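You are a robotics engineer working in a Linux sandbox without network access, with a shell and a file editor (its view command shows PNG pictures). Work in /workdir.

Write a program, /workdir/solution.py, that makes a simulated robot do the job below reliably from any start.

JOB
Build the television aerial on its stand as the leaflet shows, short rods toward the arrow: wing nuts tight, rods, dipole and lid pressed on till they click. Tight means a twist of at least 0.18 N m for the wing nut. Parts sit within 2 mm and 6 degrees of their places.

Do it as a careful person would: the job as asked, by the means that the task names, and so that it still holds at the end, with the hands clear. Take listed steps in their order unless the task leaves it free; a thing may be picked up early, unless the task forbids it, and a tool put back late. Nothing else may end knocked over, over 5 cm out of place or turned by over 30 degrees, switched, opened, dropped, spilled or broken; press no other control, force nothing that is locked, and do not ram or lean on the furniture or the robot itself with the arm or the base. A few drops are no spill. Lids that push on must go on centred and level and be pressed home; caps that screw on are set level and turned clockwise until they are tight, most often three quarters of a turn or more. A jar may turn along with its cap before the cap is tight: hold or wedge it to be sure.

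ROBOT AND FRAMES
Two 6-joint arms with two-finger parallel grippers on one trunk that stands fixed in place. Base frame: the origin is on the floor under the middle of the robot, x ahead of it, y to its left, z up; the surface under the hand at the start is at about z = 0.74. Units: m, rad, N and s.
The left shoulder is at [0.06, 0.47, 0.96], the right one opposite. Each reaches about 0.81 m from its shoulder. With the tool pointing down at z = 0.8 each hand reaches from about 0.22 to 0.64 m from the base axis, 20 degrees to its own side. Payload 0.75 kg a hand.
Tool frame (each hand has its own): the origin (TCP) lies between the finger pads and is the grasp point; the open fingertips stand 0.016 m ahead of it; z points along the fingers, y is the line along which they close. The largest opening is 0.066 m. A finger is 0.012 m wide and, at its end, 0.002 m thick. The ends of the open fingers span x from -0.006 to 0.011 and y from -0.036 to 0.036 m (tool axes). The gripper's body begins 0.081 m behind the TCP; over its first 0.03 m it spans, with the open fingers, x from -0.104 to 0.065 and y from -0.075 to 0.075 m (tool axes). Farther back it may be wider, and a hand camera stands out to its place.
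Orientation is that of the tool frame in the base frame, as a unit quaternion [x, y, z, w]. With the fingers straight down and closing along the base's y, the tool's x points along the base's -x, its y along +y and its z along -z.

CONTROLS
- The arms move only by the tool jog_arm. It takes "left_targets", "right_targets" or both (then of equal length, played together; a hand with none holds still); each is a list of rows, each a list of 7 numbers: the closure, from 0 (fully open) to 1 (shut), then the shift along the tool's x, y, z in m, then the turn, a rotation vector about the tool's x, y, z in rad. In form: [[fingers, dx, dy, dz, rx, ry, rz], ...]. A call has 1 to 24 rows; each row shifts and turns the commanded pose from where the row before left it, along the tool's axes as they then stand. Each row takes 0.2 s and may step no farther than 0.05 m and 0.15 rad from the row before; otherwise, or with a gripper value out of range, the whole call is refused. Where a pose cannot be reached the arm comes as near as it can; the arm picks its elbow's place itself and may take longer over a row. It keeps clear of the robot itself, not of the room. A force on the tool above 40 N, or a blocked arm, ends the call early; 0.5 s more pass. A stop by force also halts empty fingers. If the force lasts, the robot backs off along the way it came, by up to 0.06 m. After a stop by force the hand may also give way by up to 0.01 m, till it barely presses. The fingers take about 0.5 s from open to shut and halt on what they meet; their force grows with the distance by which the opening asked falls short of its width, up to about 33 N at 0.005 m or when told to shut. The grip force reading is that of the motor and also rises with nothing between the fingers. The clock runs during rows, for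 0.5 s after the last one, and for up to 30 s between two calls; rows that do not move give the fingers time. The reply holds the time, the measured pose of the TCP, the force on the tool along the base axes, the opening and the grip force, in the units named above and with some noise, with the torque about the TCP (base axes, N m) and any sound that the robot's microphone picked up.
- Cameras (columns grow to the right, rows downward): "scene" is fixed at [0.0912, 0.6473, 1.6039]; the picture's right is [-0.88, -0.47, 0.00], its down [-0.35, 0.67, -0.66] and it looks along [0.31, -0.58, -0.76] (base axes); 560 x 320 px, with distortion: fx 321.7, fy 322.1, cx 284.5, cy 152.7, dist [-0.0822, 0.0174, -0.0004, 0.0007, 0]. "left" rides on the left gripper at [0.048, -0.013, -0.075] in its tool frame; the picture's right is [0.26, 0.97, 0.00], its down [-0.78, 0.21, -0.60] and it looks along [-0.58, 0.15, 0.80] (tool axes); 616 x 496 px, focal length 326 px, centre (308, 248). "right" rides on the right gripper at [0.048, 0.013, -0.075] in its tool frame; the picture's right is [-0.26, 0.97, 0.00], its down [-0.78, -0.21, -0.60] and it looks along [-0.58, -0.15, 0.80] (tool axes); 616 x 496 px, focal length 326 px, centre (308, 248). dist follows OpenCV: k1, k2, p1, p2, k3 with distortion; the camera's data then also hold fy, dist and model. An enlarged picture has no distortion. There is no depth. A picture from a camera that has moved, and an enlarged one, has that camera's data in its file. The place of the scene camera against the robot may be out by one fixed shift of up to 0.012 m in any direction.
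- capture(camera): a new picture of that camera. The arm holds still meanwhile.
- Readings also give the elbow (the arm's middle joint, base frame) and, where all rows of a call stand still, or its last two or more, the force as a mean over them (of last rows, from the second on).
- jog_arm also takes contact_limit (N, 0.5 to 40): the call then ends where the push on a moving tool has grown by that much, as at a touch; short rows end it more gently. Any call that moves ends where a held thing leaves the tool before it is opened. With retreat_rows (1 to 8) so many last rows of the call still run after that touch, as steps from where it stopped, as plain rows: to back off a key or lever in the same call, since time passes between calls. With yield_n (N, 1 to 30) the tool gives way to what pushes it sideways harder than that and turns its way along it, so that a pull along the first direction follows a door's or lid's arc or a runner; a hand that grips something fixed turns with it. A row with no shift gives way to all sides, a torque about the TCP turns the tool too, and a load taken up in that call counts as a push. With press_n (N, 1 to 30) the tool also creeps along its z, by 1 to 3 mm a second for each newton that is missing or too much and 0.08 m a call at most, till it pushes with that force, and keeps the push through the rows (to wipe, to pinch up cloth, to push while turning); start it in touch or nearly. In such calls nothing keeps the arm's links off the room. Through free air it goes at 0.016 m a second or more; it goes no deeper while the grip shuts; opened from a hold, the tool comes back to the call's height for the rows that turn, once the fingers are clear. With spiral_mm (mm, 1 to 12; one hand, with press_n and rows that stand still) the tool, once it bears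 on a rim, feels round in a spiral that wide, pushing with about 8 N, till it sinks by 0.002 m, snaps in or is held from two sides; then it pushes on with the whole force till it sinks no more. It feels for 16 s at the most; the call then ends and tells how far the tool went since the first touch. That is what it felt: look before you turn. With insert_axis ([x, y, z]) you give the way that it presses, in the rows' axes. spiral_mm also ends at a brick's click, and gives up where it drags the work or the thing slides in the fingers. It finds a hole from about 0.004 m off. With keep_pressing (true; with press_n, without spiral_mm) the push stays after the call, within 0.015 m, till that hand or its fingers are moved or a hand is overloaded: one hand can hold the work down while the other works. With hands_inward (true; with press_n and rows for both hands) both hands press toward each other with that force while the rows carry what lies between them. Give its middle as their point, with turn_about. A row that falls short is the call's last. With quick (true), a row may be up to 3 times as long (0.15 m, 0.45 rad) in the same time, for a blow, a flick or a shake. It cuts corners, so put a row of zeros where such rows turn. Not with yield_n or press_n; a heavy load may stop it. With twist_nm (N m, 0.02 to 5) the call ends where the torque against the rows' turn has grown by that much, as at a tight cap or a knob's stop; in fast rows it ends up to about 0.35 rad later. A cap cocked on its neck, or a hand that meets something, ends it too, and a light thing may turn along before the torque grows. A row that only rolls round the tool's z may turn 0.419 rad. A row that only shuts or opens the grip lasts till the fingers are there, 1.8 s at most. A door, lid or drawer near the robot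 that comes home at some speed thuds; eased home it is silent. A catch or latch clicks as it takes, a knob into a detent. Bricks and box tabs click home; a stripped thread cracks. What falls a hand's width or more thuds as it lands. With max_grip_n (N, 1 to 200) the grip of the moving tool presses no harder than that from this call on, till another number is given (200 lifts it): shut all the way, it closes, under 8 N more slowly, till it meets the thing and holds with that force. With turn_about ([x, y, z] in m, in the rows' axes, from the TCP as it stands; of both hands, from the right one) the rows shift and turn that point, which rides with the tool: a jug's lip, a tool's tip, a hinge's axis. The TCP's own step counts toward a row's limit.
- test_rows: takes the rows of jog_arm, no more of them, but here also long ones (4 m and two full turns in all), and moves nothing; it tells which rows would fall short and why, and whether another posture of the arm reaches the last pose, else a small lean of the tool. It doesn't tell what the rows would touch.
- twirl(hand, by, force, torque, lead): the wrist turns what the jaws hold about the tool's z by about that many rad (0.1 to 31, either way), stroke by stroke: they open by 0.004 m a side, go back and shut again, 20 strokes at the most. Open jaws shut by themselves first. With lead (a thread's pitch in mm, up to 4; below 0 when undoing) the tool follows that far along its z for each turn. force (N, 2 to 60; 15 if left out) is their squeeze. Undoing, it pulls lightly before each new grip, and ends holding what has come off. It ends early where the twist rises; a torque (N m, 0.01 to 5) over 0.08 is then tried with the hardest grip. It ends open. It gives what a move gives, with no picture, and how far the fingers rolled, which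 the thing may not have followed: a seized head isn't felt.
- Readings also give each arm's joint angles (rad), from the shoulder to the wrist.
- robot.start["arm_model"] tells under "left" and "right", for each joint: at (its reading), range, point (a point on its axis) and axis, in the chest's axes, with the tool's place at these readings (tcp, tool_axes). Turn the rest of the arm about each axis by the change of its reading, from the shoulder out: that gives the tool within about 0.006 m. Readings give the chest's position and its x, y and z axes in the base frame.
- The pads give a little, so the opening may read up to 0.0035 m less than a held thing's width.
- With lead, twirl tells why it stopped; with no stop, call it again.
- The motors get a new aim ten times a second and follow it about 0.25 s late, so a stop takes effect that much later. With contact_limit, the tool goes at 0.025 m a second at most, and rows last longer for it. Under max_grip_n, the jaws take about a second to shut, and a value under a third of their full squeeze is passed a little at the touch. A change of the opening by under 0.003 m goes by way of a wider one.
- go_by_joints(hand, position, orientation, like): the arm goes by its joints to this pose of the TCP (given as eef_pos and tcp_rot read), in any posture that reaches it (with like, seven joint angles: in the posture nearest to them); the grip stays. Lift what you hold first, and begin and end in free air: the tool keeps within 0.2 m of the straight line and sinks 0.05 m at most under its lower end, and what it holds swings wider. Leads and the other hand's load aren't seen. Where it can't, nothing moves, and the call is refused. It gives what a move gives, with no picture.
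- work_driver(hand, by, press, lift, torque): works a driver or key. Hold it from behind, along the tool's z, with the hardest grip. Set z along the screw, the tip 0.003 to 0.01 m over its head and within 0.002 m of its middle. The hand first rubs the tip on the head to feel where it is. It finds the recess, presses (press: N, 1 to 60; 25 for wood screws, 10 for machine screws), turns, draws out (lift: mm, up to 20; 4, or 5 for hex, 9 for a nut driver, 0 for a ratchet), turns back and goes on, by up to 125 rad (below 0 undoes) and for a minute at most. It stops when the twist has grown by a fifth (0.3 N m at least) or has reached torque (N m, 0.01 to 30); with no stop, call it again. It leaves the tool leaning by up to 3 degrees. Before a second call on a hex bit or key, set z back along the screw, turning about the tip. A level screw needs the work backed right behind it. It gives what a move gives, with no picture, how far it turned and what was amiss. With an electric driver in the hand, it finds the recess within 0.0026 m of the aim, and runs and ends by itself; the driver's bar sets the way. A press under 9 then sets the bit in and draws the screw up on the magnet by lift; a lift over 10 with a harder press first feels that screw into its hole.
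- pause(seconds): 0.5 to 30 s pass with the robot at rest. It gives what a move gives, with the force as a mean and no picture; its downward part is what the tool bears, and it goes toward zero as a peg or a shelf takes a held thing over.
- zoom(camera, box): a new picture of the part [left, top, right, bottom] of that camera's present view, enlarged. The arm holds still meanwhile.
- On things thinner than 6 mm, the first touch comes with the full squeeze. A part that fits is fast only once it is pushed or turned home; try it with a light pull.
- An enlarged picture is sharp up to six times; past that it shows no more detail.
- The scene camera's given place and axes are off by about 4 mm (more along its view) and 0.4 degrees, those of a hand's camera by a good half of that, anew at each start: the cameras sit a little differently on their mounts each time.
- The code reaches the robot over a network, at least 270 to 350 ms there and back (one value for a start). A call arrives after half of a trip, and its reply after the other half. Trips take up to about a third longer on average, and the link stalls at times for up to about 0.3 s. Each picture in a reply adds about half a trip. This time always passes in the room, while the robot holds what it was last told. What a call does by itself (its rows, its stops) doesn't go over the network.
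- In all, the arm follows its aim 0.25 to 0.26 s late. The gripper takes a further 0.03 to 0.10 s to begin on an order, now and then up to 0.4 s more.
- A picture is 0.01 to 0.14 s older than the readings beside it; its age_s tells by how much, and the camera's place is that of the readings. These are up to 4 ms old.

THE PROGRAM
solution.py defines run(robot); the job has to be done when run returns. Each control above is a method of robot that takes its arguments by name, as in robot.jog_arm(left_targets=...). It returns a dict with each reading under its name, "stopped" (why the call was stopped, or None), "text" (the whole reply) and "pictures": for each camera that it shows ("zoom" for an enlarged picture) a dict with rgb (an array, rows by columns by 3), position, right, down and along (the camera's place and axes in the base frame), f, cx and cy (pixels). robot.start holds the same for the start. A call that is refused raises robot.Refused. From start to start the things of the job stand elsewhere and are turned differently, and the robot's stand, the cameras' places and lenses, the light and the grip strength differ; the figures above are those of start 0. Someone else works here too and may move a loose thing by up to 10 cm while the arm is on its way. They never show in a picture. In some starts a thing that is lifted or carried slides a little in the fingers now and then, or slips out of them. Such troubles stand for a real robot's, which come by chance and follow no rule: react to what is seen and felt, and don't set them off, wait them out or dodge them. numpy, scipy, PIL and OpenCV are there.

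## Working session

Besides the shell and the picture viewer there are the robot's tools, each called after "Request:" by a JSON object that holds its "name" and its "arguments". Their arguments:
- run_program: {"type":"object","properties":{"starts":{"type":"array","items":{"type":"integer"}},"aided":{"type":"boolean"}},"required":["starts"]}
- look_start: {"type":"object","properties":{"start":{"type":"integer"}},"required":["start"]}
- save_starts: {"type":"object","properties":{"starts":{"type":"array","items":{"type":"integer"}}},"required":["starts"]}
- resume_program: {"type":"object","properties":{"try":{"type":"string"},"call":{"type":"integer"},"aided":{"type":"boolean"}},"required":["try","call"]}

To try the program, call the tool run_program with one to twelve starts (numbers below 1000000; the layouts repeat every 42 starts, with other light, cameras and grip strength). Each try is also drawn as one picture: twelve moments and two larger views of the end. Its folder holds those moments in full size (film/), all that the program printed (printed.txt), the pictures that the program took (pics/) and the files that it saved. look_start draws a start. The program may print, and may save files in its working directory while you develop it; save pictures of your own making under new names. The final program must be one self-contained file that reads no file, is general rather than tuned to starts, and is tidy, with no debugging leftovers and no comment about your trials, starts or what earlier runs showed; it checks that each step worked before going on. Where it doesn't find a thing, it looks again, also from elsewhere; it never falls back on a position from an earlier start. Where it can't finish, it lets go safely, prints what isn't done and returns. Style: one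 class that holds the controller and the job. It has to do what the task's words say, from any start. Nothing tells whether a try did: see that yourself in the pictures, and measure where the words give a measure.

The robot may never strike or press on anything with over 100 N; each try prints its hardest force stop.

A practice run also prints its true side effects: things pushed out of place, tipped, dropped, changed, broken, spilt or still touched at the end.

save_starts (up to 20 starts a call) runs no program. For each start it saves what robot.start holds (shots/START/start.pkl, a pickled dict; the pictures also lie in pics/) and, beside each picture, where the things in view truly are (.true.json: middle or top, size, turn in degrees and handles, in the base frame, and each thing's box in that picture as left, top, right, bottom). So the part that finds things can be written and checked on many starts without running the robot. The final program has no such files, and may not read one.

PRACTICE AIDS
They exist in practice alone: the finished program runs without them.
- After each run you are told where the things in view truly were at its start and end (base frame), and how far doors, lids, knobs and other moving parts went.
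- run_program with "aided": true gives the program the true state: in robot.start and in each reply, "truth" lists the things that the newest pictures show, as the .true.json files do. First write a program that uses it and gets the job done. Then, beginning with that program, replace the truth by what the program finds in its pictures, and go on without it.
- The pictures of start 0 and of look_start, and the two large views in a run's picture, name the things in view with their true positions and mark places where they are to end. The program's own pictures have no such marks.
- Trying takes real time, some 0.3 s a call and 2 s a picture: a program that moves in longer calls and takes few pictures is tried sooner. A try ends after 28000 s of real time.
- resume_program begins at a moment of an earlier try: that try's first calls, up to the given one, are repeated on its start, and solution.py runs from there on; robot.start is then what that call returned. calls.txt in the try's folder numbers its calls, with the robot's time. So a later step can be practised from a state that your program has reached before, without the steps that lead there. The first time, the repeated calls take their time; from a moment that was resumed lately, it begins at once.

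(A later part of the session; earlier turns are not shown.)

View /workdir/tmp/a.png

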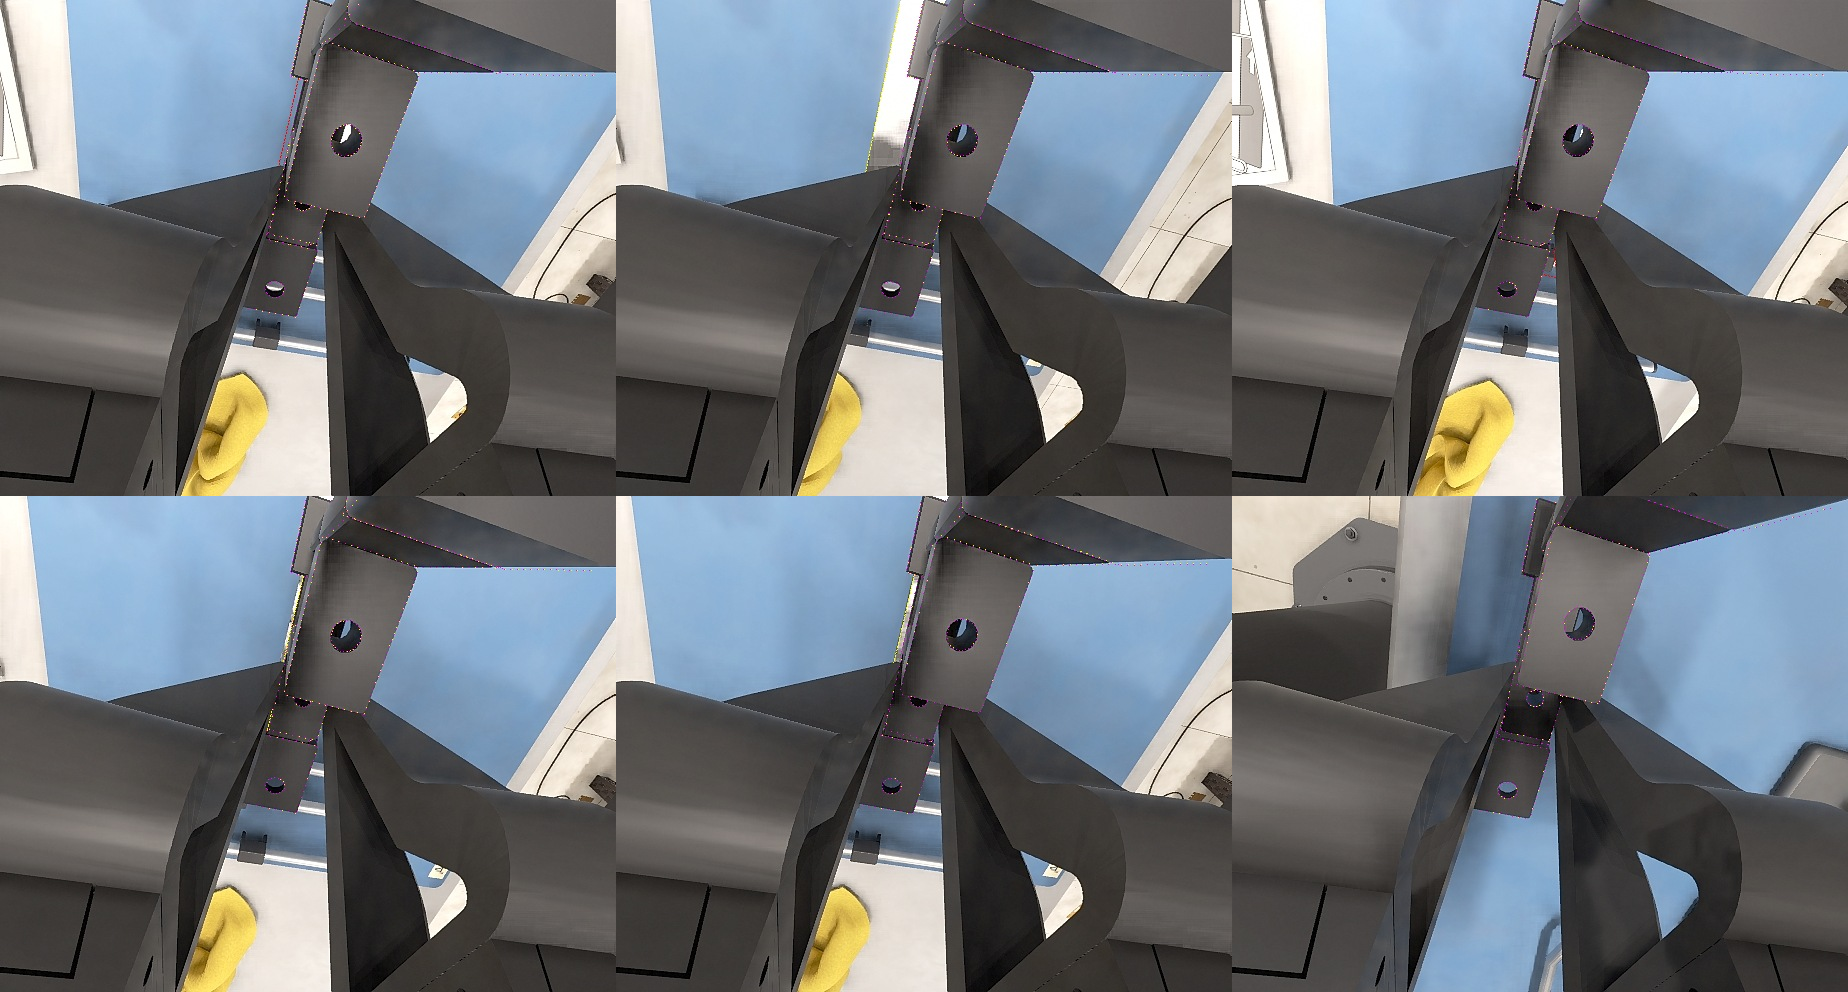

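```bash
cd /workdir; for r in runs/033_start*; do echo == $r; grep -E "PECK|NUT |PLACED|SETBACK|CHECKPOINT (set|done)" $r/log.txt | cut -c1-150; done
```

```text
== runs/033_start1
[129] SETBACK RuntimeError('the fingers have missed the nut 3') 
[148] SETBACK RuntimeError('the fingers have missed the nut 3') 
[206] PECK boom [0. 0.] [ 0.4  0.8  0.3 -0.1 -0.2 -0. ] False None
[210] CHECKPOINT set boom t 639.6 cpu 254 wall 00:22:26
[212] PLACED boom True [ 0.6 -0.4 -0.3 -0.9 -0.  -0.1] False
[213] CHECKPOINT done boom t 640.9 cpu 255 wall 00:22:32
[238] PECK clamp [0. 0.] [ 0.5  1.1  0.7 -1.6 -0.3  0.1] False None
[242] CHECKPOINT set clamp t 699.5 cpu 268 wall 00:23:59
[244] PLACED clamp True [-0.3  0.4  1.4  0.6  2.3 -0.3] False
[245] CHECKPOINT done clamp t 700.8 cpu 269 wall 00:24:04
[267] PECK nut 2 [-0.6   4.96] [-2.4  5.3  2.3  0.7 -0.6 -0.1] False None
[280] PECK nut 2 [0. 0.] [-0.7 -2.9 -1.1  1.6 -0.7  0.2] False 3.5
[284] CHECKPOINT set nut 2 t 771.0 cpu 279 wall 00:25:46
[289] NUT nut 2 5.3 False
[307] NUT nut 2 4.7 False
[327] NUT nut 2 2.3 False
[347] NUT nut 2 0.7 False
[369] NUT nut 2 0.7 False
== runs/033_start2
[80] PECK boom [0. 0.] [ 0.8 -0.4  0.3 -0.4  0.3 -0.2] False None
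[84] CHECKPOINT set boom t 230.1 cpu 92 wall 00:12:35
[86] PLACED boom True [ 0.3  0.5  0.6  1.3  0.1 -0.2] False
[87] CHECKPOINT done boom t 231.3 cpu 93 wall 00:12:40
[117] PECK clamp [0. 0.] [-1.  -0.4 -0.5 -0.1 -2.3 -0.1] False None
[121] CHECKPOINT set clamp t 296.6 cpu 106 wall 00:14:19
[123] PLACED clamp True [ 1.2 -0.1  0.9  0.1 -2.9 -0.1] False
[124] CHECKPOINT done clamp t 297.9 cpu 107 wall 00:14:24
[146] PECK nut 3 [-0.07 -5.  ] [ 0.5 -4.5  1.9  0.2 -0.1 -0.2] False None
[155] PECK nut 3 [0. 0.] [-0.2 -1.9 -0.4 -0.6  0.2 -0.4] False 3.3
[159] CHECKPOINT set nut 3 t 355.6 cpu 117 wall 00:16:07
[161] NUT nut 3 4.8 False
[203] NUT nut 3 -1.7 True
[204] CHECKPOINT done nut 3 t 469.5 cpu 122 wall 00:18:54
[225] PECK nut 2 [-0.88 -4.92] [-0.3 -6.2  3.6 -0.2 -0.5  0.1] False None
[238] PECK nut 2 [0. 0.] [ 0.4 -0.8  3.4  0.7  0.5  0.2] False 0.2
[243] SETBACK Refused('row 1 steps farther than a row can; nothing moved') Traceback (most recent call last):
[275] PECK nut 2 [-0.02  5.  ] [-0.7  6.5  3.5  0.8  0.7  0.1] False None
[288] PECK nut 2 [0. 0.] [ 1.3 -0.3 -0.1 -0.8 -0.1 -0.2] False 3.4
[292] CHECKPOINT set nut 2 t 624.1 cpu 159 wall 00:22:50
[294] NUT nut 2 None False
[295] SETBACK RuntimeError('the nut 2 has not stayed on its seat') 
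[352] SETBACK RuntimeError('the hand was stopped on its way') 
[367] SETBACK RuntimeError('the fingers have missed the nut 1') 
[393] PECK nut 1 [ 0.02 -5.  ] [ 5.3 -4.1 -1.9 -0.9 -0.1 -0.2] False None
[403] PECK nut 1 [0. 0.] [-4.3  0.   8.   0.4  0.   0.4] False -4.0
[415] PECK nut 1 [0. 0.] [-7.9  3.3  6.3  1.7  2.2 -0.4] False -0.4
[428] PECK nut 1 [ 0.  -1.2] [ 1.6 -2.7  6.5 -2.7  1.6  0.5] False -3.6
[440] PECK nut 1 [0.  1.2] [ 0.9  0.3 -0.2  0.5 -0.1  0.4] False -2.4
[452] PECK nut 1 [-1.2  0. ] [-1.7 -1.1  0.6  6.  10.   0.3] False -0.6
== runs/033_start3
[82] PECK boom [0. 0.] [-0.6  0.6 -0.4  0.4 -0.3  0.1] False None
[86] CHECKPOINT set boom t 239.1 cpu 81 wall 00:12:27
[88] PLACED boom True [ 0.7  0.4  0.2 -0.8 -0.2  0.1] False
[89] CHECKPOINT done boom t 240.8 cpu 82 wall 00:12:33
[110] PECK clamp [0. 0.] [-0.9  0.4  9.9 -0.4 -0.5  0.1] False None
[122] PECK clamp [0. 0.] [-0.8  0.6 10.8 -0.   0.8 -0. ] False -0.7
[137] PECK clamp [ 0.  -1.2] [-1.1 -0.1  0.2 -1.9 -1.1  0.1] False 10.2
[141] CHECKPOINT set clamp t 313.4 cpu 92 wall 00:14:25
[143] PLACED clamp True [-0.2 -0.2  0.5 -1.8 -1.8 -0.2] False
[144] CHECKPOINT done clamp t 314.7 cpu 92 wall 00:14:31
[164] PECK nut 2 [ 0.03 -5.  ] [-1.  -5.   3.3 -0.5  0.8 -0.1] False None
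[176] PECK nut 2 [0. 0.] [ 0.2 -0.1  0.1 -0.3 -0.4  0.3] False 3.0
[180] CHECKPOINT set nut 2 t 373.0 cpu 101 wall 00:16:15
[185] NUT nut 2 5.8 False
[233] NUT nut 2 -0.4 False
[248] NUT nut 2 -0.0 True
[249] CHECKPOINT done nut 2 t 524.6 cpu 108 wall 00:20:12
[294] PECK nut 1 [-0.68 -4.95] [ 0.3 -4.2  1.3  0.6 -0.2 -0.1] False None
[306] PECK nut 1 [0. 0.] [ 1.5  0.4  0.1  2.1  4.1 -0. ] False 1.5
[310] CHECKPOINT set nut 1 t 641.9 cpu 127 wall 00:22:46
[312] NUT nut 1 None False
[313] SETBACK RuntimeError('the nut 1 has not stayed on its seat') 
[374] PECK nut 3 [-1.97 -4.59] [-1.2 -4.   1.2  0.4 -0.5 -0. ] False None
[387] PECK nut 3 [0. 0.] [ 0.9  0.3  1.4 -0.2  0.8  0.1] False 0.1
[398] PECK nut 3 [0. 0.] [ 1.4 -0.2  1.4  0.1 -0.4 -0. ] False 0.2
[410] PECK nut 3 [ 0.  -1.2] [ 1.5 -0.3  1.1 -0.7  0.4  0.2] False 1.0
[422] PECK nut 3 [0.  1.2] [0.9 1.5 1.4 1.  2.2 0.2] False 0.7
[435] PECK nut 3 [-1.2  0. ] [-1.4  0.1 -1.3  0.2  2.1 -0.1] False 3.6
[439] CHECKPOINT set nut 3 t 874.7 cpu 173 wall 00:28:36
[441] NUT nut 3 6.5 False
[481] NUT nut 3 -0.6 True
[482] CHECKPOINT done nut 3 t 983.5 cpu 178 wall 00:31:05
== runs/033_start5
[126] PECK boom [0. 0.] [ 1.   0.8 26.8 -0.3 -0.1 -0.1] False None
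[137] PECK boom [0. 0.] [ 0.7 -0.7 -0.2  0.3 -0.1 -0.1] False 27.0
[141] CHECKPOINT set boom t 375.0 cpu 132 wall 00:16:20
[143] PLACED boom True [ 0.6  0.5  1.9 -0.9 -1.1  0. ] False
[144] CHECKPOINT done boom t 376.7 cpu 133 wall 00:16:28
[153] SETBACK RuntimeError('the hand was stopped on its way') 
[190] SETBACK RuntimeError('there is no way to take the clamp') 
[207] SETBACK RuntimeError('the fingers have missed the clamp') 
[306] SETBACK RuntimeError('the fingers have missed the clamp') 
[339] PECK clamp [0. 0.] [ 0.3 -0.3 -5.8  2.4 -0.4  0.1] False None
[343] CHECKPOINT set clamp t 917.2 cpu 296 wall 00:28:56
[345] PLACED clamp True [ 2.4  7.6  9.8 -4.7 -1.2 -0. ] False
[346] SETBACK RuntimeError('the clamp has not stayed on its seat') 
```

```bash
cd /workdir; grep -E "clamp" runs/033_start5/log.txt | cut -c1-170 | head -70; grep -E "clamp" runs/033_start2/log.txt | cut -c1-170 | head -40
```

```text
[29]   spot [ 524. -356.] view 6 2.08 ['yellow 1.08 t3', 'yellow 0.29 t91', 'clamp -0.41 t110']
[29]   spot [533. 106.] view 6 1.74 ['clamp 1.17 t3']
[29]   fit clamp ok score 0.63 odd 0.0 share 0.63 away [-0.  -0.   0.  -0.  -0.3 -0.3]
[29]   fit clamp ok score 0.68 odd 2.8 share 1.00 away [-0.1 -0.5  0.3  1.7 -1.  -0.4]
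[29]   fit clamp ok score 0.53 odd 3.3 share 1.00 away [-0.7 -0.5 -1.2 -0.5  2.9  0.9]
[29]   fit clamp ok score 0.53 odd 2.8 share 1.00 away [-0.4 -0.6  1.4  0.2 -0.3  0.1]
[29] accepted clamp 1.17 [539.9  97.  746.6] yaw -76.8 up [1.2 0.2] 3 low 746
    clamp [540.8  96.2 747.5] yaw -76.9 up [0.2 0. ] 
[43] CLEARING clamp left (0, 0)
[45]   fit clamp ok score 0.36 odd 2.9 share 1.00 away [-1.   0.1  0.9 -0.6 -1.4  0.1]
[45]   wide clamp ok score 0.58 odd 1.8 share 1.00 away [ 7.5  0.4  4.2 -0.1  0.1 -0.1]
[45] take clamp left change [ 7.4 -0.   1.4  0.1 -0.  -0.1] opening 0.036 lean 16
[47]   fit clamp ok score 0.47 odd 1.7 share 1.00 away [ 0.5  0.5 -0.3 -0.1 -0.4  0.3]
[47]   wide clamp ok score 0.58 odd 3.9 share 1.00 away [-7.1  0.4 -1.1 -0.2 -3.   0.4]
[55]   fit clamp ok score 0.53 odd 0.9 share 0.98 away [-0.7  0.  -0.5 -1.5 -0.6  0.1]
[55]   wide clamp ok score 0.55 odd 2.2 share 0.99 away [ -1.   -2.2  -1.5 -12.2   0.6   0. ]
[100]   fit clamp ok score 0.31 odd 6.0 share 0.56 away [ 1.5  1.8  1.4  4.1  0.9 -1.2]
[144] WAY clamp left 0.7 direct (0, 0)
[146]   fit clamp ok score 0.35 odd 1.0 share 1.00 away [-0.7 -0.2  0.9 -0.7 -0.5  0.8]
[146]   wide clamp ok score 0.62 odd 1.6 share 1.00 away [ 8.2  0.1  3.2 -0.9  0.1  0.7]
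[146] take clamp left change [ 9.6 -1.7  0.7 -3.8 -0.7  0.6] opening 0.036 lean 16
[148]   fit clamp ok score 0.48 odd 0.6 share 1.00 away [ 0.4  0.3  0.2 -0.1 -0.   0.2]
[148]   wide clamp ok score 0.58 odd 3.0 share 1.00 away [-6.8  0.2 -0.4 -0.3 -1.7  0.3]
[152] mount clamp left cost 0.4 ['boom', 'stand']
[184]   spot [403. 100.] view 2 1.18 ['clamp 0.88 t12', 'clamp 0.78 t156']
[184]   spot [399.  89.] view 8 1.16 ['clamp 0.88 t8', 'clamp 0.96 t178']
[184]   spot [399. 110.] view 8 1.14 ['clamp 0.80 t11', 'clamp 0.94 t177']
[184]   spot [436. 588.] view 7 1.0 ['clamp -0.23 t105']
[184]   spot [399. 130.] view 4 0.99 ['clamp 0.41 t7', 'clamp 0.70 t172']
[190]   spot [399. 116.] view 14 1.21 ['clamp 1.43 t12', 'clamp 1.81 t171']
[190]   fit clamp ok score 0.62 odd 0.4 share 1.00 away [-0.  -0.1  0.9  5.3 -0.7  0.1]
[190]   fit clamp ok score 0.56 odd 0.6 share 1.00 away [-1.1 -1.2 -0.3  0.2 -0.  -0.2]
[190]   fit clamp ok score 0.41 odd 11.2 share 1.00 away [ 0.6 -1.   1.8 -0.6 -2.8 -0.7]
[190]   fit clamp ok score 0.64 odd 4.2 share 0.39 away [-0.7  0.1  0.5 -0.1 -1.2 -0.4]
[190]   fit clamp ok score 0.46 odd 1.7 share 1.00 away [ 1.   1.5  0.3 -0.1 -0.5  0. ]
[190]   fit clamp ok score 0.61 odd 1.3 share 0.38 away [-0.1  0.4 -0.5  0.5 -0.3 -0.1]
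[190]   fit clamp ok score 0.68 odd 1.4 share 1.00 away [ 1.2  1.2  0.  -0.2 -0.   0.1]
[190]   fit clamp ok score 0.60 odd 7.8 share 0.42 away [ 0.8  1.1  1.   1.5 -0.1 -0.2]
[190]   fit clamp ok score 0.60 odd 1.9 share 1.00 away [ 0.1 -0.4  0.8  0.  -0.4  0.2]
[190] accepted clamp 1.81 [400.8 110.9 759. ] yaw 68.5 up [-0.2 -1.4] 8 low 746
[190] SETBACK RuntimeError('there is no way to take the clamp') 
[194]   spot [399. 130.] view 0 1.0 ['clamp 0.46 t14']
[194]   fit clamp ok score 0.51 odd 3.3 share 1.00 away [ 2.5  0.6  8.   4.4 -4.7  0.7]
[194]   fit clamp ok score 0.37 odd 28.8 share 1.00 away [-1.2 -1.3 -4.8  2.8  6.2 -1.4]
[194] accepted clamp 0.46 [399.5 112.8 748.4] yaw 92.7 up [  9.6 -12.4] 1 low 738
[194] WAY clamp left 8.1 staged (0, 16)
[197]   fit clamp ok score 0.59 odd 28.8 share 1.00 away [ 4.  -0.4  0.8  5.3  0.4 -0.7]
[197]   wide clamp ok score 0.63 odd 1.3 share 1.00 away [ 4.3  0.4  2.   7.1 -0.6 -0.1]
[197] take clamp left change [ 1.3 -0.9  1.   2.5  1.8 -1.2] opening 0.038 lean 13
[197] WAY clamp left 8.2 staged (0, 24)
[199]   fit clamp ok score 0.60 odd 8.4 share 1.00 away [-0.1  0.7  0.3  2.9 -0.8  0.4]
[199]   wide clamp ok score 0.62 odd 0.5 share 1.00 away [ 0.4  1.1  0.7  3.9 -3.3  1.8]
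[199] take clamp left change [-0.7 -0.1 -0.1 -0.5  0.2 -0.1] opening 0.04 lean 23
[201]   fit clamp ok score 0.49 odd 4.9 share 1.00 away [ 0.1  0.1 -0.3  1.3  0.1 -0.1]
[201]   wide clamp ok score 0.53 odd 0.8 share 1.00 away [-0.2  1.   0.9  2.9  0.8 -0.5]
[207] SETBACK RuntimeError('the fingers have missed the clamp') 
[211]   spot [400. 134.] view 1 0.34 ['clamp 0.25 t15', 'clamp 0.20 t168']
[242]   spot [463. 528.] view 9 1.57 ['clamp -0.21 t15']
[242]   spot [461. 513.] view 7 1.43 ['clamp -0.30 t18']
[276]   spot [400.  94.] view 31 0.77 ['clamp 2.03 t5', 'clamp 1.73 t176']
[276]   fit clamp ok score 0.49 odd 1.0 share 0.83 away [-2.6 -0.4 -1.2  0.2  7.1 -2.8]
[276]   fit clamp ok score 0.65 odd 10.4 share 0.91 away [-2.1  0.9 -4.1  0.  -1.2  0.8]
[276]   fit clamp ok score 0.50 odd 5.2 share 0.80 away [-0.9 -2.  -0.3 -0.3  0.4 -0.1]
[276]   fit clamp ok score 0.74 odd 6.7 share 0.72 away [ 0.1  1.1 -2.4 -0.1 -1.4  0.5]
[276]   fit clamp ok score 0.55 odd 4.4 share 0.75 away [-0.9 -1.  -0.5  0.5  0.4  0. ]
[276]   fit clamp ok score 0.55 odd 4.2 share 0.81 away [-0.2 -2.1  0.5 -1.  -0.3 -0. ]
[276]   fit clamp ok score 0.70 odd 2.6 share 0.34 away [ 0.2  1.6 -0.4  0.1 -0.6  0.2]
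[276]   fit clamp ok score 0.57 odd 2.5 share 0.80 away [-0.9  0.   0.2 -0.9 -0.1  0.1]
[276]   fit clamp ok score 0.40 odd 2.1 share 0.70 away [-1.2  0.7  1.3 -0.1 -0.2  0.4]
[276]   fit clamp ok score 0.36 odd 4.2 share 0.79 away [-1.5  0.9 -2.1  0.4  0.6 -0.3]
[30]   spot [ 364. -248.] view 8 2.06 ['yellow 0.77 t9', 'yellow 0.34 t172', 'clamp -0.31 t80']
[30]   spot [336. 175.] view 4 1.59 ['clamp 0.41 t2']
[30]   fit clamp ok score 0.33 odd 2.1 share 1.00 away [-9.4 -0.8  6.5 -3.6  3.9  1.9]
[30]   fit clamp ok score 0.59 odd 8.6 share 0.80 away [-5.2  0.   2.2 -4.4  2.5  0.8]
[30]   fit clamp ok score 0.34 odd 38.1 share 0.76 away [-3.6  2.  -7.1  1.7 -0.1 -1. ]
[30]   fit clamp ok score 0.43 odd 5.7 share 1.00 away [ 0.8 -0.9  2.7 -0.1 -0.9  0.7]
[30] accepted clamp 0.41 [337.  204.6 754.1] yaw -95.8 up [ 7.2 -8. ] 3 low 748
    clamp [339.3 202.5 754.6] yaw -95.9 up [ 7.4 -8. ] 
[53]   fit clamp BAD score 0.22 odd 16.9 share 1.00 away [-2.9 -1.4 -2.6  0.3 -1.2  0.9]
[87] WAY clamp left 0.1 direct (0, 0)
[89]   fit clamp ok score 0.60 odd 24.8 share 1.00 away [-4.9 -1.6 -4.3 -0.3 -1.1  0.6]
[89]   wide clamp ok score 0.66 odd 4.7 share 1.00 away [-13.3  -1.7  -4.6  -0.4  -7.2   0.3]
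[89] take clamp left change [-13.1  -1.6  -4.3  -0.4  -7.2   0.3] opening 0.036 lean 9
[89] WAY clamp left 0.1 direct (0, 0)
[92]   fit clamp ok score 0.54 odd 9.2 share 1.00 away [-0.9  0.8 -3.9 -0.1  0.1  0. ]
[92]   wide clamp ok score 0.74 odd 2.4 share 1.00 away [ 8.3  0.8 -4.9  0.8 -0.5  0.1]
[92] take clamp left change [ 7.9  2.6 -4.8  8.1 -0.4  0.2] opening 0.036 lean 1
[92] WAY clamp left 0.0 direct (0, 0)
[94]   fit clamp ok score 0.64 odd 5.6 share 1.00 away [ 0.5 -0.3  1.5 -0.8 -1.6  0.1]
[94]   wide clamp ok score 0.66 odd 0.3 share 1.00 away [ 0.4 -0.3  1.7 -1.3 -2.1  0. ]
[94] take clamp left change [-0.5  0.6  0.2  0.3 -0.4  0. ] opening 0.036 lean 1
[96]   fit clamp ok score 0.62 odd 2.0 share 1.00 away [ 0.4 -0.2  0.3 -0.4 -0.7  0.1]
[96]   wide clamp ok score 0.68 odd 0.7 share 1.00 away [ 1.8 -0.1  1.3 -0.6  1.2 -0.1]
[101] mount clamp left cost 0.0 ['boom', 'stand']
[104]   fit clamp ok score 0.55 odd 0.7 share 1.00 away [-0.3  0.  -0.7 -0.4 -0.   0.2]
[104]   wide clamp ok score 0.54 odd 0.0 share 1.00 away [-0.3 -0.  -0.8 -0.6 -0.   0.2]
[106]   fit clamp ok score 0.56 odd 0.5 share 1.00 away [-0.  -0.1 -0.1  0.   0.   0.1]
[106]   wide clamp ok score 0.57 odd 0.0 share 1.00 away [-0.  -0.1 -0.2 -0.1  0.1  0.1]
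[106] CHECKPOINT hover clamp t 279.4 cpu 106 wall 00:13:49
[117] PECK clamp [0. 0.] [-1.  -0.4 -0.5 -0.1 -2.3 -0.1] False None
[118]    TRUTH {'name': 'boom clamp', 'centre': [0.461, 0.126, 0.844], 'yaw': 89.0, 'tilt': 0, 'foot_top_z': [0.838, 0.85]}
[121] CHECKPOINT set clamp t 296.6 cpu 106 wall 00:14:19
[123]   fit clamp ok score 0.61 odd 4.0 share 0.97 away [ 1.4 -0.1  1.   0.1 -2.9 -0.1]
[123]   wide clamp ok score 0.62 odd 0.2 share 0.98 away [ 0.4 -0.1  2.4 -0.2  0.8 -0.4]
[123] PLACED clamp True [ 1.2 -0.1  0.9  0.1 -2.9 -0.1] False
[124]    TRUTH {'name': 'boom clamp', 'centre': [0.461, 0.126, 0.844], 'yaw': 89.0, 'tilt': 0, 'foot_top_z': [0.838, 0.85]}
[124] CHECKPOINT done clamp t 297.9 cpu 107 wall 00:14:24
[133] mount nut 3 left cost 0.1 ['boom', 'stand', 'clamp']
[136]   fit clamp ok score 0.43 odd 5.9 share 0.50 away [ 0.3 -0.4  0.5 -0.9  0.2 -0.2]
[138]   fit clamp ok score 0.40 odd 13.1 share 0.38 away [ 0.6 -0.3  0.4 -0.5  0.4 -0. ]
```

```bash
cd /workdir; rm -f tmp/a.png; python - <<'E'
import cv2,numpy as np
L=[('033_start5',45),('033_start5',47),('033_start5',146),('033_start2',89),('033_start2',92),('033_start2',294)]
ims=[cv2.imread(f'runs/{r}/fit/{n:04d}.jpg') for r,n in L]
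cv2.imwrite('tmp/a.png',np.vstack([np.hstack(ims[:3]),np.hstack(ims[3:])]))
E
sed -n '/^\[27[0-9]\]/,/^\[296\]/p' runs/033_start2/log.txt | cut -c1-200 | head -70
```

```text
[270]    settle [1.6 0.1 1.1] [ 0.4 -0.2  0. ]
[271]    settle [ 0.7 -1.   1.9] [ 0.1 -0.7  0. ]
[273] lower [-0.8  1.4  3.8  0.7  0.9  0. ] F [-2.0, 2.7, 3.2] M [0.11, 0.17, 0.0] w 0.0137 33.3 lag [  5.  32. -95. -38. 135. 169.] tool [465.7 143.7 876.4]
[274] lower [-0.8  1.5  3.6  0.8  0.8  0.1] F [-1.1, 1.5, 7.0] M [0.07, -0.02, -0.01] w 0.0137 33.1 lag [  4.  26. -95. -34. 123. 168.] tool [465.8 143.6 876.2]
[275] lower [-0.6  1.5  3.5  0.8  0.7  0.1] F [3.3, -2.0, 11.2] M [0.15, 0.08, 0.03] w 0.0137 33.2 lag [  4.  20. -94. -33. 119. 169.] tool [465.6 143.6 876.1]
[275] PECK nut 2 [-0.02  5.  ] [-0.7  6.5  3.5  0.8  0.7  0.1] False None
[276]    TRUTH {'name': 'wing nut', 'centre': [0.466, 0.146, 0.868], 'yaw': 30.0, 'tilt': 1, 'foot_top_z': [0.859, 0.878]}
[276]    TRUTH {'name': 'wing nut', 'centre': [0.46, 0.1, 0.859], 'yaw': -164.0, 'tilt': 0, 'foot_top_z': [0.85, 0.869]}
[280]   fit nut 2 ok score 0.38 odd 0.7 share 0.95 away [-0.  -0.1  0.2 -0.7 -0.1 -0.2]
[280]   wide nut 2 ok score 0.38 odd 0.0 share 0.95 away [-0.2 -0.2  0.3 -0.9  0.1 -0.1]
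[280]   fit boom ok score 0.80 odd 1.2 share 0.27 away [ 0.   0.1  0.6 -0.2  0.  -0. ]
[280]   fit boom ok score 0.80 odd 1.2 share 0.27 away [ 0.   0.1  0.6 -0.2  0.  -0. ]
[280]   fit stand ok score 0.45 odd 6.4 share 0.47 away [ 0.2 -0.4  0.1  0.3 -0.  -0. ]
[280]   fit clamp ok score 0.30 odd 3.3 share 0.52 away [ 0.1  0.  -0.2 -0.3 -0.   0.1]
[280]   fit nut 3 none
[280]    settle [-0.2 -4.2  1.6] [-1.6 -0.7  0.3]
[281]    settle [1.3 2.5 1.1] [-0.4  0.   0.3]
[282]    settle [1.5 0.5 0.5] [-0.8 -0.1 -0.1]
[283]    settle [-0.4 -0.9  0.1] [-0.9 -0.6 -0.1]
[285] lower [ 0.4  0.9  5.9 -0.2  0.1  0.1] F [-2.3, 1.9, 1.0] M [-0.01, 0.01, 0.05] w 0.0137 32.9 lag [  8.  35. -96. -35. 126. 172.] tool [462.1 147.9 878.6]
[286] lower [ 0.8 -0.3  2.3 -0.6 -0.1  0.1] F [-1.6, -0.4, 2.2] M [0.0, 0.03, 0.02] w 0.0137 32.8 lag [  8.  30. -92. -27. 126. 173.] tool [461.3 148.6 875.1]
[287] lower [ 1.4 -0.3 -0.1 -0.8 -0.1 -0.2] F [-1.3, -1.0, 4.1] M [-0.02, 0.14, 0.03] w 0.0137 33.1 lag [ 10.  29. -93. -25. 132. 169.] tool [460.7 148.3 872.7]
[288] lower [ 1.3 -0.3 -0.1 -0.8 -0.1 -0.2] F [-6.3, 2.5, 7.7] M [-0.01, 0.13, -0.01] w 0.0137 33.3 lag [ 10.  23. -93. -19. 139. 159.] tool [460.8 148.4 872.6]
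[288] PECK nut 2 [0. 0.] [ 1.3 -0.3 -0.1 -0.8 -0.1 -0.2] False 3.4
[289]    TRUTH {'name': 'wing nut', 'centre': [0.46, 0.15, 0.865], 'yaw': 29.0, 'tilt': 0, 'foot_top_z': [0.856, 0.875]}
[292] CHECKPOINT set nut 2 t 624.1 cpu 159 wall 00:22:50
[292] SCREW nut 2 left cost 0.0 room 5.7 lean 0
[292] travel left 17 spare 0 [29.  7.]
[294]   fit boom ok score 0.66 odd 1.1 share 0.44 away [-1.1 -1.5 -0.1  0.2 -0.1  0.1]
[294]   fit boom ok score 0.66 odd 1.1 share 0.44 away [-1.1 -1.5 -0.1  0.2 -0.1  0.1]
[294]   fit stand ok score 0.42 odd 5.7 share 0.47 away [-0.3 -0.5  0.1 -0.6  0.1  0.2]
[294]   fit clamp BAD score 0.25 odd 1.8 share 0.75 away [ 0.1 -0.2 -0.   0.2 -0.  -0.1]
[294]   fit nut 3 ok score 0.39 odd 5.6 share 0.06 away [ 0.6 -0.   0.1 -0.1  0.1  0.1]
[294]   fit nut 2 BAD score 0.09 odd 0.3 share 1.00 away [ 0.3  0.1  0.2 -0.3  0.1  0.7]
[294]   fit nut 2 BAD score 0.04 odd 2.0 share 1.00 away [ 0.8 -0.5 -0.3  0.3  0.1 -9.6]
[294]   fit nut 2 BAD score 0.06 odd 2.9 share 1.00 away [ 0.2 -0.2 -1.1  0.1 -0.2 19.3]
[294]   fit nut 2 BAD score 0.06 odd 5.0 share 0.91 away [-0.9  0.9 -3.2 -0.2 -1.   4.3]
[294]   fit nut 2 BAD score 0.06 odd 1.4 share 1.00 away [-0.5  0.2 -0.1  0.  -0.1 11.8]
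[294]   fit nut 2 BAD score 0.07 odd 0.8 share 1.00 away [-0.3  0.5  0.1 -0.1 -0.3  6.7]
[294]   fit nut 2 BAD score 0.09 odd 3.0 share 1.00 away [ 0.6  1.  -1.   0.7 -0.  -6.8]
[294]   fit nut 2 BAD score 0.07 odd 2.6 share 1.00 away [ 0.   0.3  3.7 -0.3  0.  -5.9]
[294]   fit nut 2 BAD score 0.05 odd 3.6 share 1.00 away [-0.4 -0.3  1.6 -0.3 -1.2 14. ]
[294]   fit nut 2 BAD score 0.05 odd 2.6 share 1.00 away [ 0.3  0.9 -2.4 -0.2  0.5  3.6]
[294]   fit nut 2 BAD score 0.06 odd 0.9 share 1.00 away [ 0.3  0.7 -0.6 -0.2  0.1  2.1]
[294]   fit nut 2 BAD score 0.08 odd 0.7 share 1.00 away [-0.3 -0.   0.6  0.3 -0.1 -8.3]
[294] NUT nut 2 None False
[295]    TRUTH {'name': 'aerial stand', 'centre': [0.459, 0.116, 0.803], 'yaw': -90.0, 'tilt': 0, 'foot_top_z': [0.747, 0.859]}
[295]    TRUTH {'name': 'wing nut', 'centre': [0.466, 0.157, 0.863], 'yaw': 25.0, 'tilt': 48, 'foot_top_z': [0.843, 0.882]}
[295]    TRUTH {'name': 'wing nut', 'centre': [0.46, 0.101, 0.859], 'yaw': -164.0, 'tilt': 0, 'foot_top_z': [0.85, 0.869]}
[295]    TRUTH {'name': 'wing nut', 'centre': [0.416, 0.372, 0.756], 'yaw': 33.0, 'tilt': 0, 'foot_top_z': [0.747, 0.766]}
[295] SETBACK RuntimeError('the nut 2 has not stayed on its seat') 
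[295] travel left 16 spare 0 [22. 30.]
[297] travel left 9 spare 0 [30. 30.]
[299]   spot [745. 312.] view 0 1.58 ['nut 0.03 t8', 'nut 0.06 t167']
[299]   spot [672. 334.] view 1 1.41 ['nut -0.02 t4']
[299]   spot [677. 335.] view 0 1.38 ['nut -0.06 t13', 'nut -0.06 t101']
[299]   spot [747. 212.] view 0 1.3 ['nut 0.13 t11', 'nut -0.04 t86']
[299]   spot [685. 368.] view 1 1.12 ['nut 0.00 t15', 'nut 0.03 t64']
[299]   spot [668.  11.] view 1 1.11 ['nut 0.07 t7', 'nut 0.07 t164']
[299] travel left 20 spare 0 [30. 30.]
[300] travel left 4 spare 0 [30. 30.]
[301] WAY nut 1 left 7.3 staged (0, 0)
[301] travel left 31 spare -2 [30. 21.]
[304]   fit nut 1 BAD score 0.24 odd 0.2 share 1.00 away [ 0.5 -0.4  0.  -0.1 -0.1 -0.5]
[304]   wide nut 1 ok score 0.26 odd 1.8 share 1.00 away [ 0.5 -1.4 -2.  -3.6 -6.9 -6.2]
[304]   fit bracket ok score 0.42 odd 1.4 share 1.00 away [-0.7 -0.8 -0.9 -0.   0.1  0.2]
[304]   fit reflector 1 ok score 0.63 odd 8.3 share 1.00 away [ 1.1  0.9 -0.4  0.2 -0.2  0. ]
[304] take nut 1 left change [ 0.8 -0.8  0.4 -0.5  0.6 -7.3] opening 0.046 lean 30
[304] WAY nut 1 left 9.3 staged (0, 0)
[304] travel left 40 spare 0 [18. 20.]
```

View /workdir/tmp/a.png

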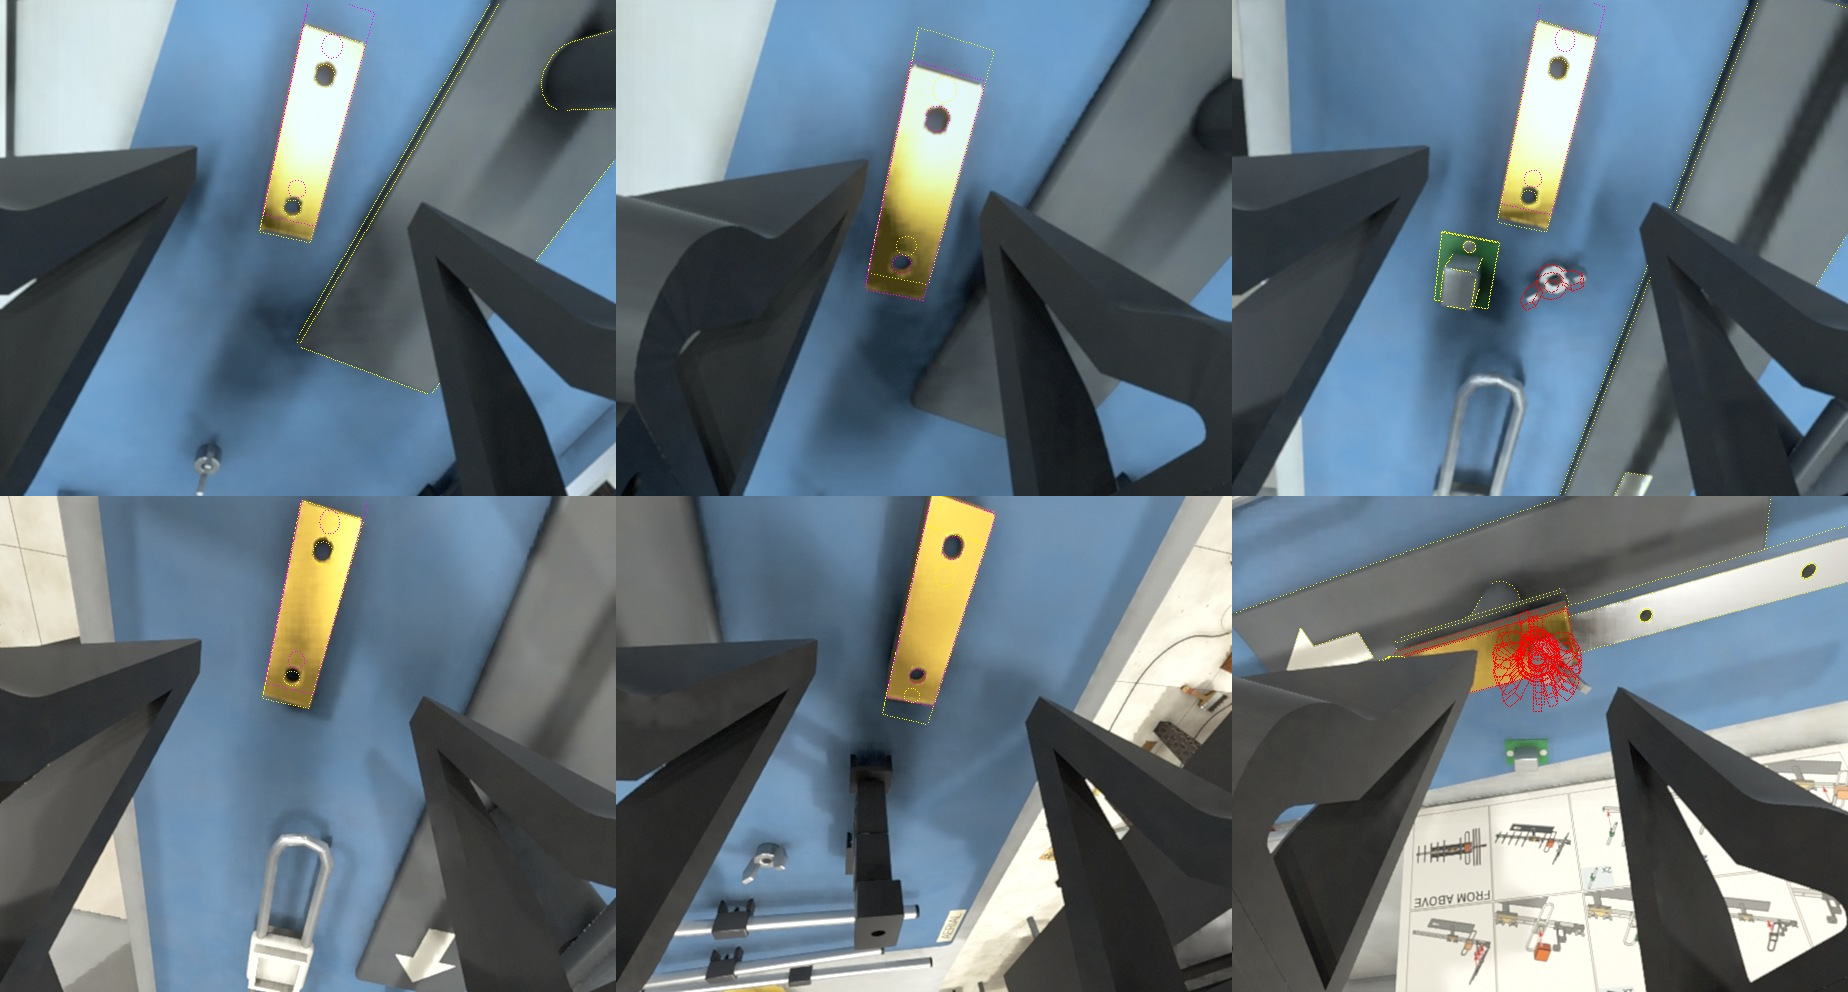

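```bash
cd /workdir; rm -f tmp/a.png; ls runs/033_start5/pics | head -8; cat src/b_prim.py; python - <<'E'
import cv2,numpy as np
L=[('033_start5',45,(240,0,400,260)),('033_start5',47,(230,40,390,300)),('033_start2',89,(230,0,390,260))]
ims=[cv2.resize(cv2.imread(f'runs/{r}/fit/{n:04d}.jpg')[b[1]:b[3],b[0]:b[2]],None,fx=4,fy=4,interpolation=cv2.INTER_NEAREST) for r,n,b in L]
cv2.imwrite('tmp/a.png',np.hstack(ims))
E
```

```text
000_left.json
000_left.png
000_right.json
000_right.png
000_scene.json
000_scene.png
004_left.json
004_left.png
# ---------------------------------------------------------------- shapes (drawn in mm, kept in m)
AXES = {'z': np.eye(3), 'y': np.eye(3)[:, [0, 2, 1]], 'x': np.eye(3)[:, [1, 2, 0]]}


def edge(a, b, n1, n2, r=0.0, w=1.0, vague=0.12):
    """An edge from a to b between faces with these normals: its rounding, its weight and how vaguely pictures show it."""
    return np.concatenate([np.multiply(a, 1e-3), np.multiply(b, 1e-3), n1, n2, [r * 1e-3, w, vague * 1e-3]])


def prism(poly, lo, hi, axis='z', r=0.0, w=1.0):
    """A convex outline drawn out along an axis, with its edges rounded by r."""
    M, P = AXES[axis], np.array(poly, float)
    D = np.roll(P, -1, 0) - P
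    N = np.c_[D[:, 1], -D[:, 0]] / np.linalg.norm(D, axis=1)[:, None]
    N *= np.sign(N[0] @ (P[0] - P.mean(0)))
    B = np.roll(N, 1, 0)
    Q = P - r * (N + B) / (1 + (N * B).sum(1))[:, None]
    at, ez, edges = (lambda p, z: M @ [p[0], p[1], z]), M[:, 2], []
    for i in range(len(P)):
        j, n = (i + 1) % len(P), at(N[i], 0)
        edges += [edge(at(Q[i], lo + r), at(Q[j], lo + r), n, -ez, r, w), edge(at(Q[i], hi - r), at(Q[j], hi - r), n, ez, r, w),
                  edge(at(Q[i], lo + r), at(Q[i], hi - r), n, at(B[i], 0), r, w)]
    planes = [np.append(at(n, 0), n @ p * 1e-3) for n, p in zip(N, P)] + [np.append(ez, hi * 1e-3), np.append(-ez, -lo * 1e-3)]
    corners = np.array([at(p, z) for p in P for z in (lo, hi)]) * 1e-3
    return [Rec(edges=edges if w else [], planes=np.array(planes), corners=corners, slack=0.45e-3 * r + 1e-4)]


def box(x0, x1, y0, y1, z0, z1, r=0.0, w=1.0):
    return prism([(x0, y0), (x1, y0), (x1, y1), (x0, y1)], z0, z1, 'z', r, w)


def loft(low, high, w=1.0):
    """The solid between two level rectangles, each given as x0, x1, y0, y1, z."""
    A, B = [np.array([[x0, y0, z], [x1, y0, z], [x1, y1, z], [x0, y1, z]], float) for x0, x1, y0, y1, z in (low, high)]
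    middle = (A.mean(0) + B.mean(0)) / 2
    outward = lambda n, p: unit(n) * np.sign(n @ (p - middle))
    N = [outward(np.cross(A[(i + 1) % 4] - A[i], B[i] - A[i]), A[i]) for i in range(4)]
    ez, edges = outward(np.array([0, 0, 1.0]), B[0]), []
    for i in range(4):
        j = (i + 1) % 4
        edges += [edge(A[i], A[j], N[i], -ez, 0, w), edge(B[i], B[j], N[i], ez, 0, w), edge(A[i], B[i], N[i], N[i - 1], 0, w)]
    planes = [np.append(n, n @ p * 1e-3) for n, p in zip(N + [ez, -ez], list(A) + [B[0], A[0]])]
    return [Rec(edges=edges if w else [], planes=np.array(planes), corners=np.vstack([A, B]) * 1e-3, slack=1e-4)]


def spokes(axis, n):
    u = unit(np.cross(axis, [0.8, 0.6, 0] if abs(axis[2]) > 0.5 else [0, 0, 1]))
    a = np.arange(n + 1) * 2 * np.pi / n
    return np.outer(np.cos(a), u) + np.outer(np.sin(a), np.cross(axis, u))


def ring(centre, radius, axis=(0, 0, 1), w=1.0, rim=False):
    """A circle on a face, or (rim) the end of a cylinder."""
    axis = np.array(axis, float)
    S = spokes(axis, 16)
    edges = [edge(centre + 1.013 * radius * a, centre + 1.013 * radius * b, axis, unit(a + b) if rim else axis, 0, w) for a, b in zip(S, S[1:])]
    return [Rec(edges=edges, planes=None)]


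def tube(a, b, radius, w=1.0, ends=(1, 1), vague=0.12):
    a, b = np.array(a, float), np.array(b, float)
    d, zero = unit(b - a), np.zeros(3)
    S = spokes(d, 8)[:8]
    planes = [np.append(s, (s @ a + radius) * 1e-3) for s in S] + [np.append(d, d @ b * 1e-3), np.append(-d, -d @ a * 1e-3)]
    out = [Rec(edges=[edge(p, q, zero, zero, radius, w, vague) for p, q in ((a, b), (b, a))], planes=np.array(planes),
               corners=np.vstack([a + radius * S, b + radius * S]) * 1e-3, slack=0.1e-3 * radius + 1e-4)]
    for p, n, weight in ((a, -d, ends[0]), (b, d, ends[1])):
        if weight:
            out += ring(p, radius, n, w * weight, True)
    return out


def outline(points, normal=(0, 0, 1), w=1.0):
    return [Rec(edges=[edge(a, b, normal, normal, 0, w) for a, b in zip(points, points[1:] + points[:1])], planes=None)]


def assemble(pieces):
    solids = [p for p in pieces if p.planes is not None]
    planes = np.zeros((len(solids), max([len(p.planes) for p in solids] + [1]), 4))
    planes[..., 3] = 1.0
    for row, p in zip(planes, solids):
        row[:len(p.planes)] = p.planes - [0, 0, 0, p.slack]
    return Rec(edges=np.array([e for p in pieces for e in p.edges]).reshape(-1, 15), planes=planes, solids=solids,
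               corners=np.vstack([p.corners for p in solids]))
```

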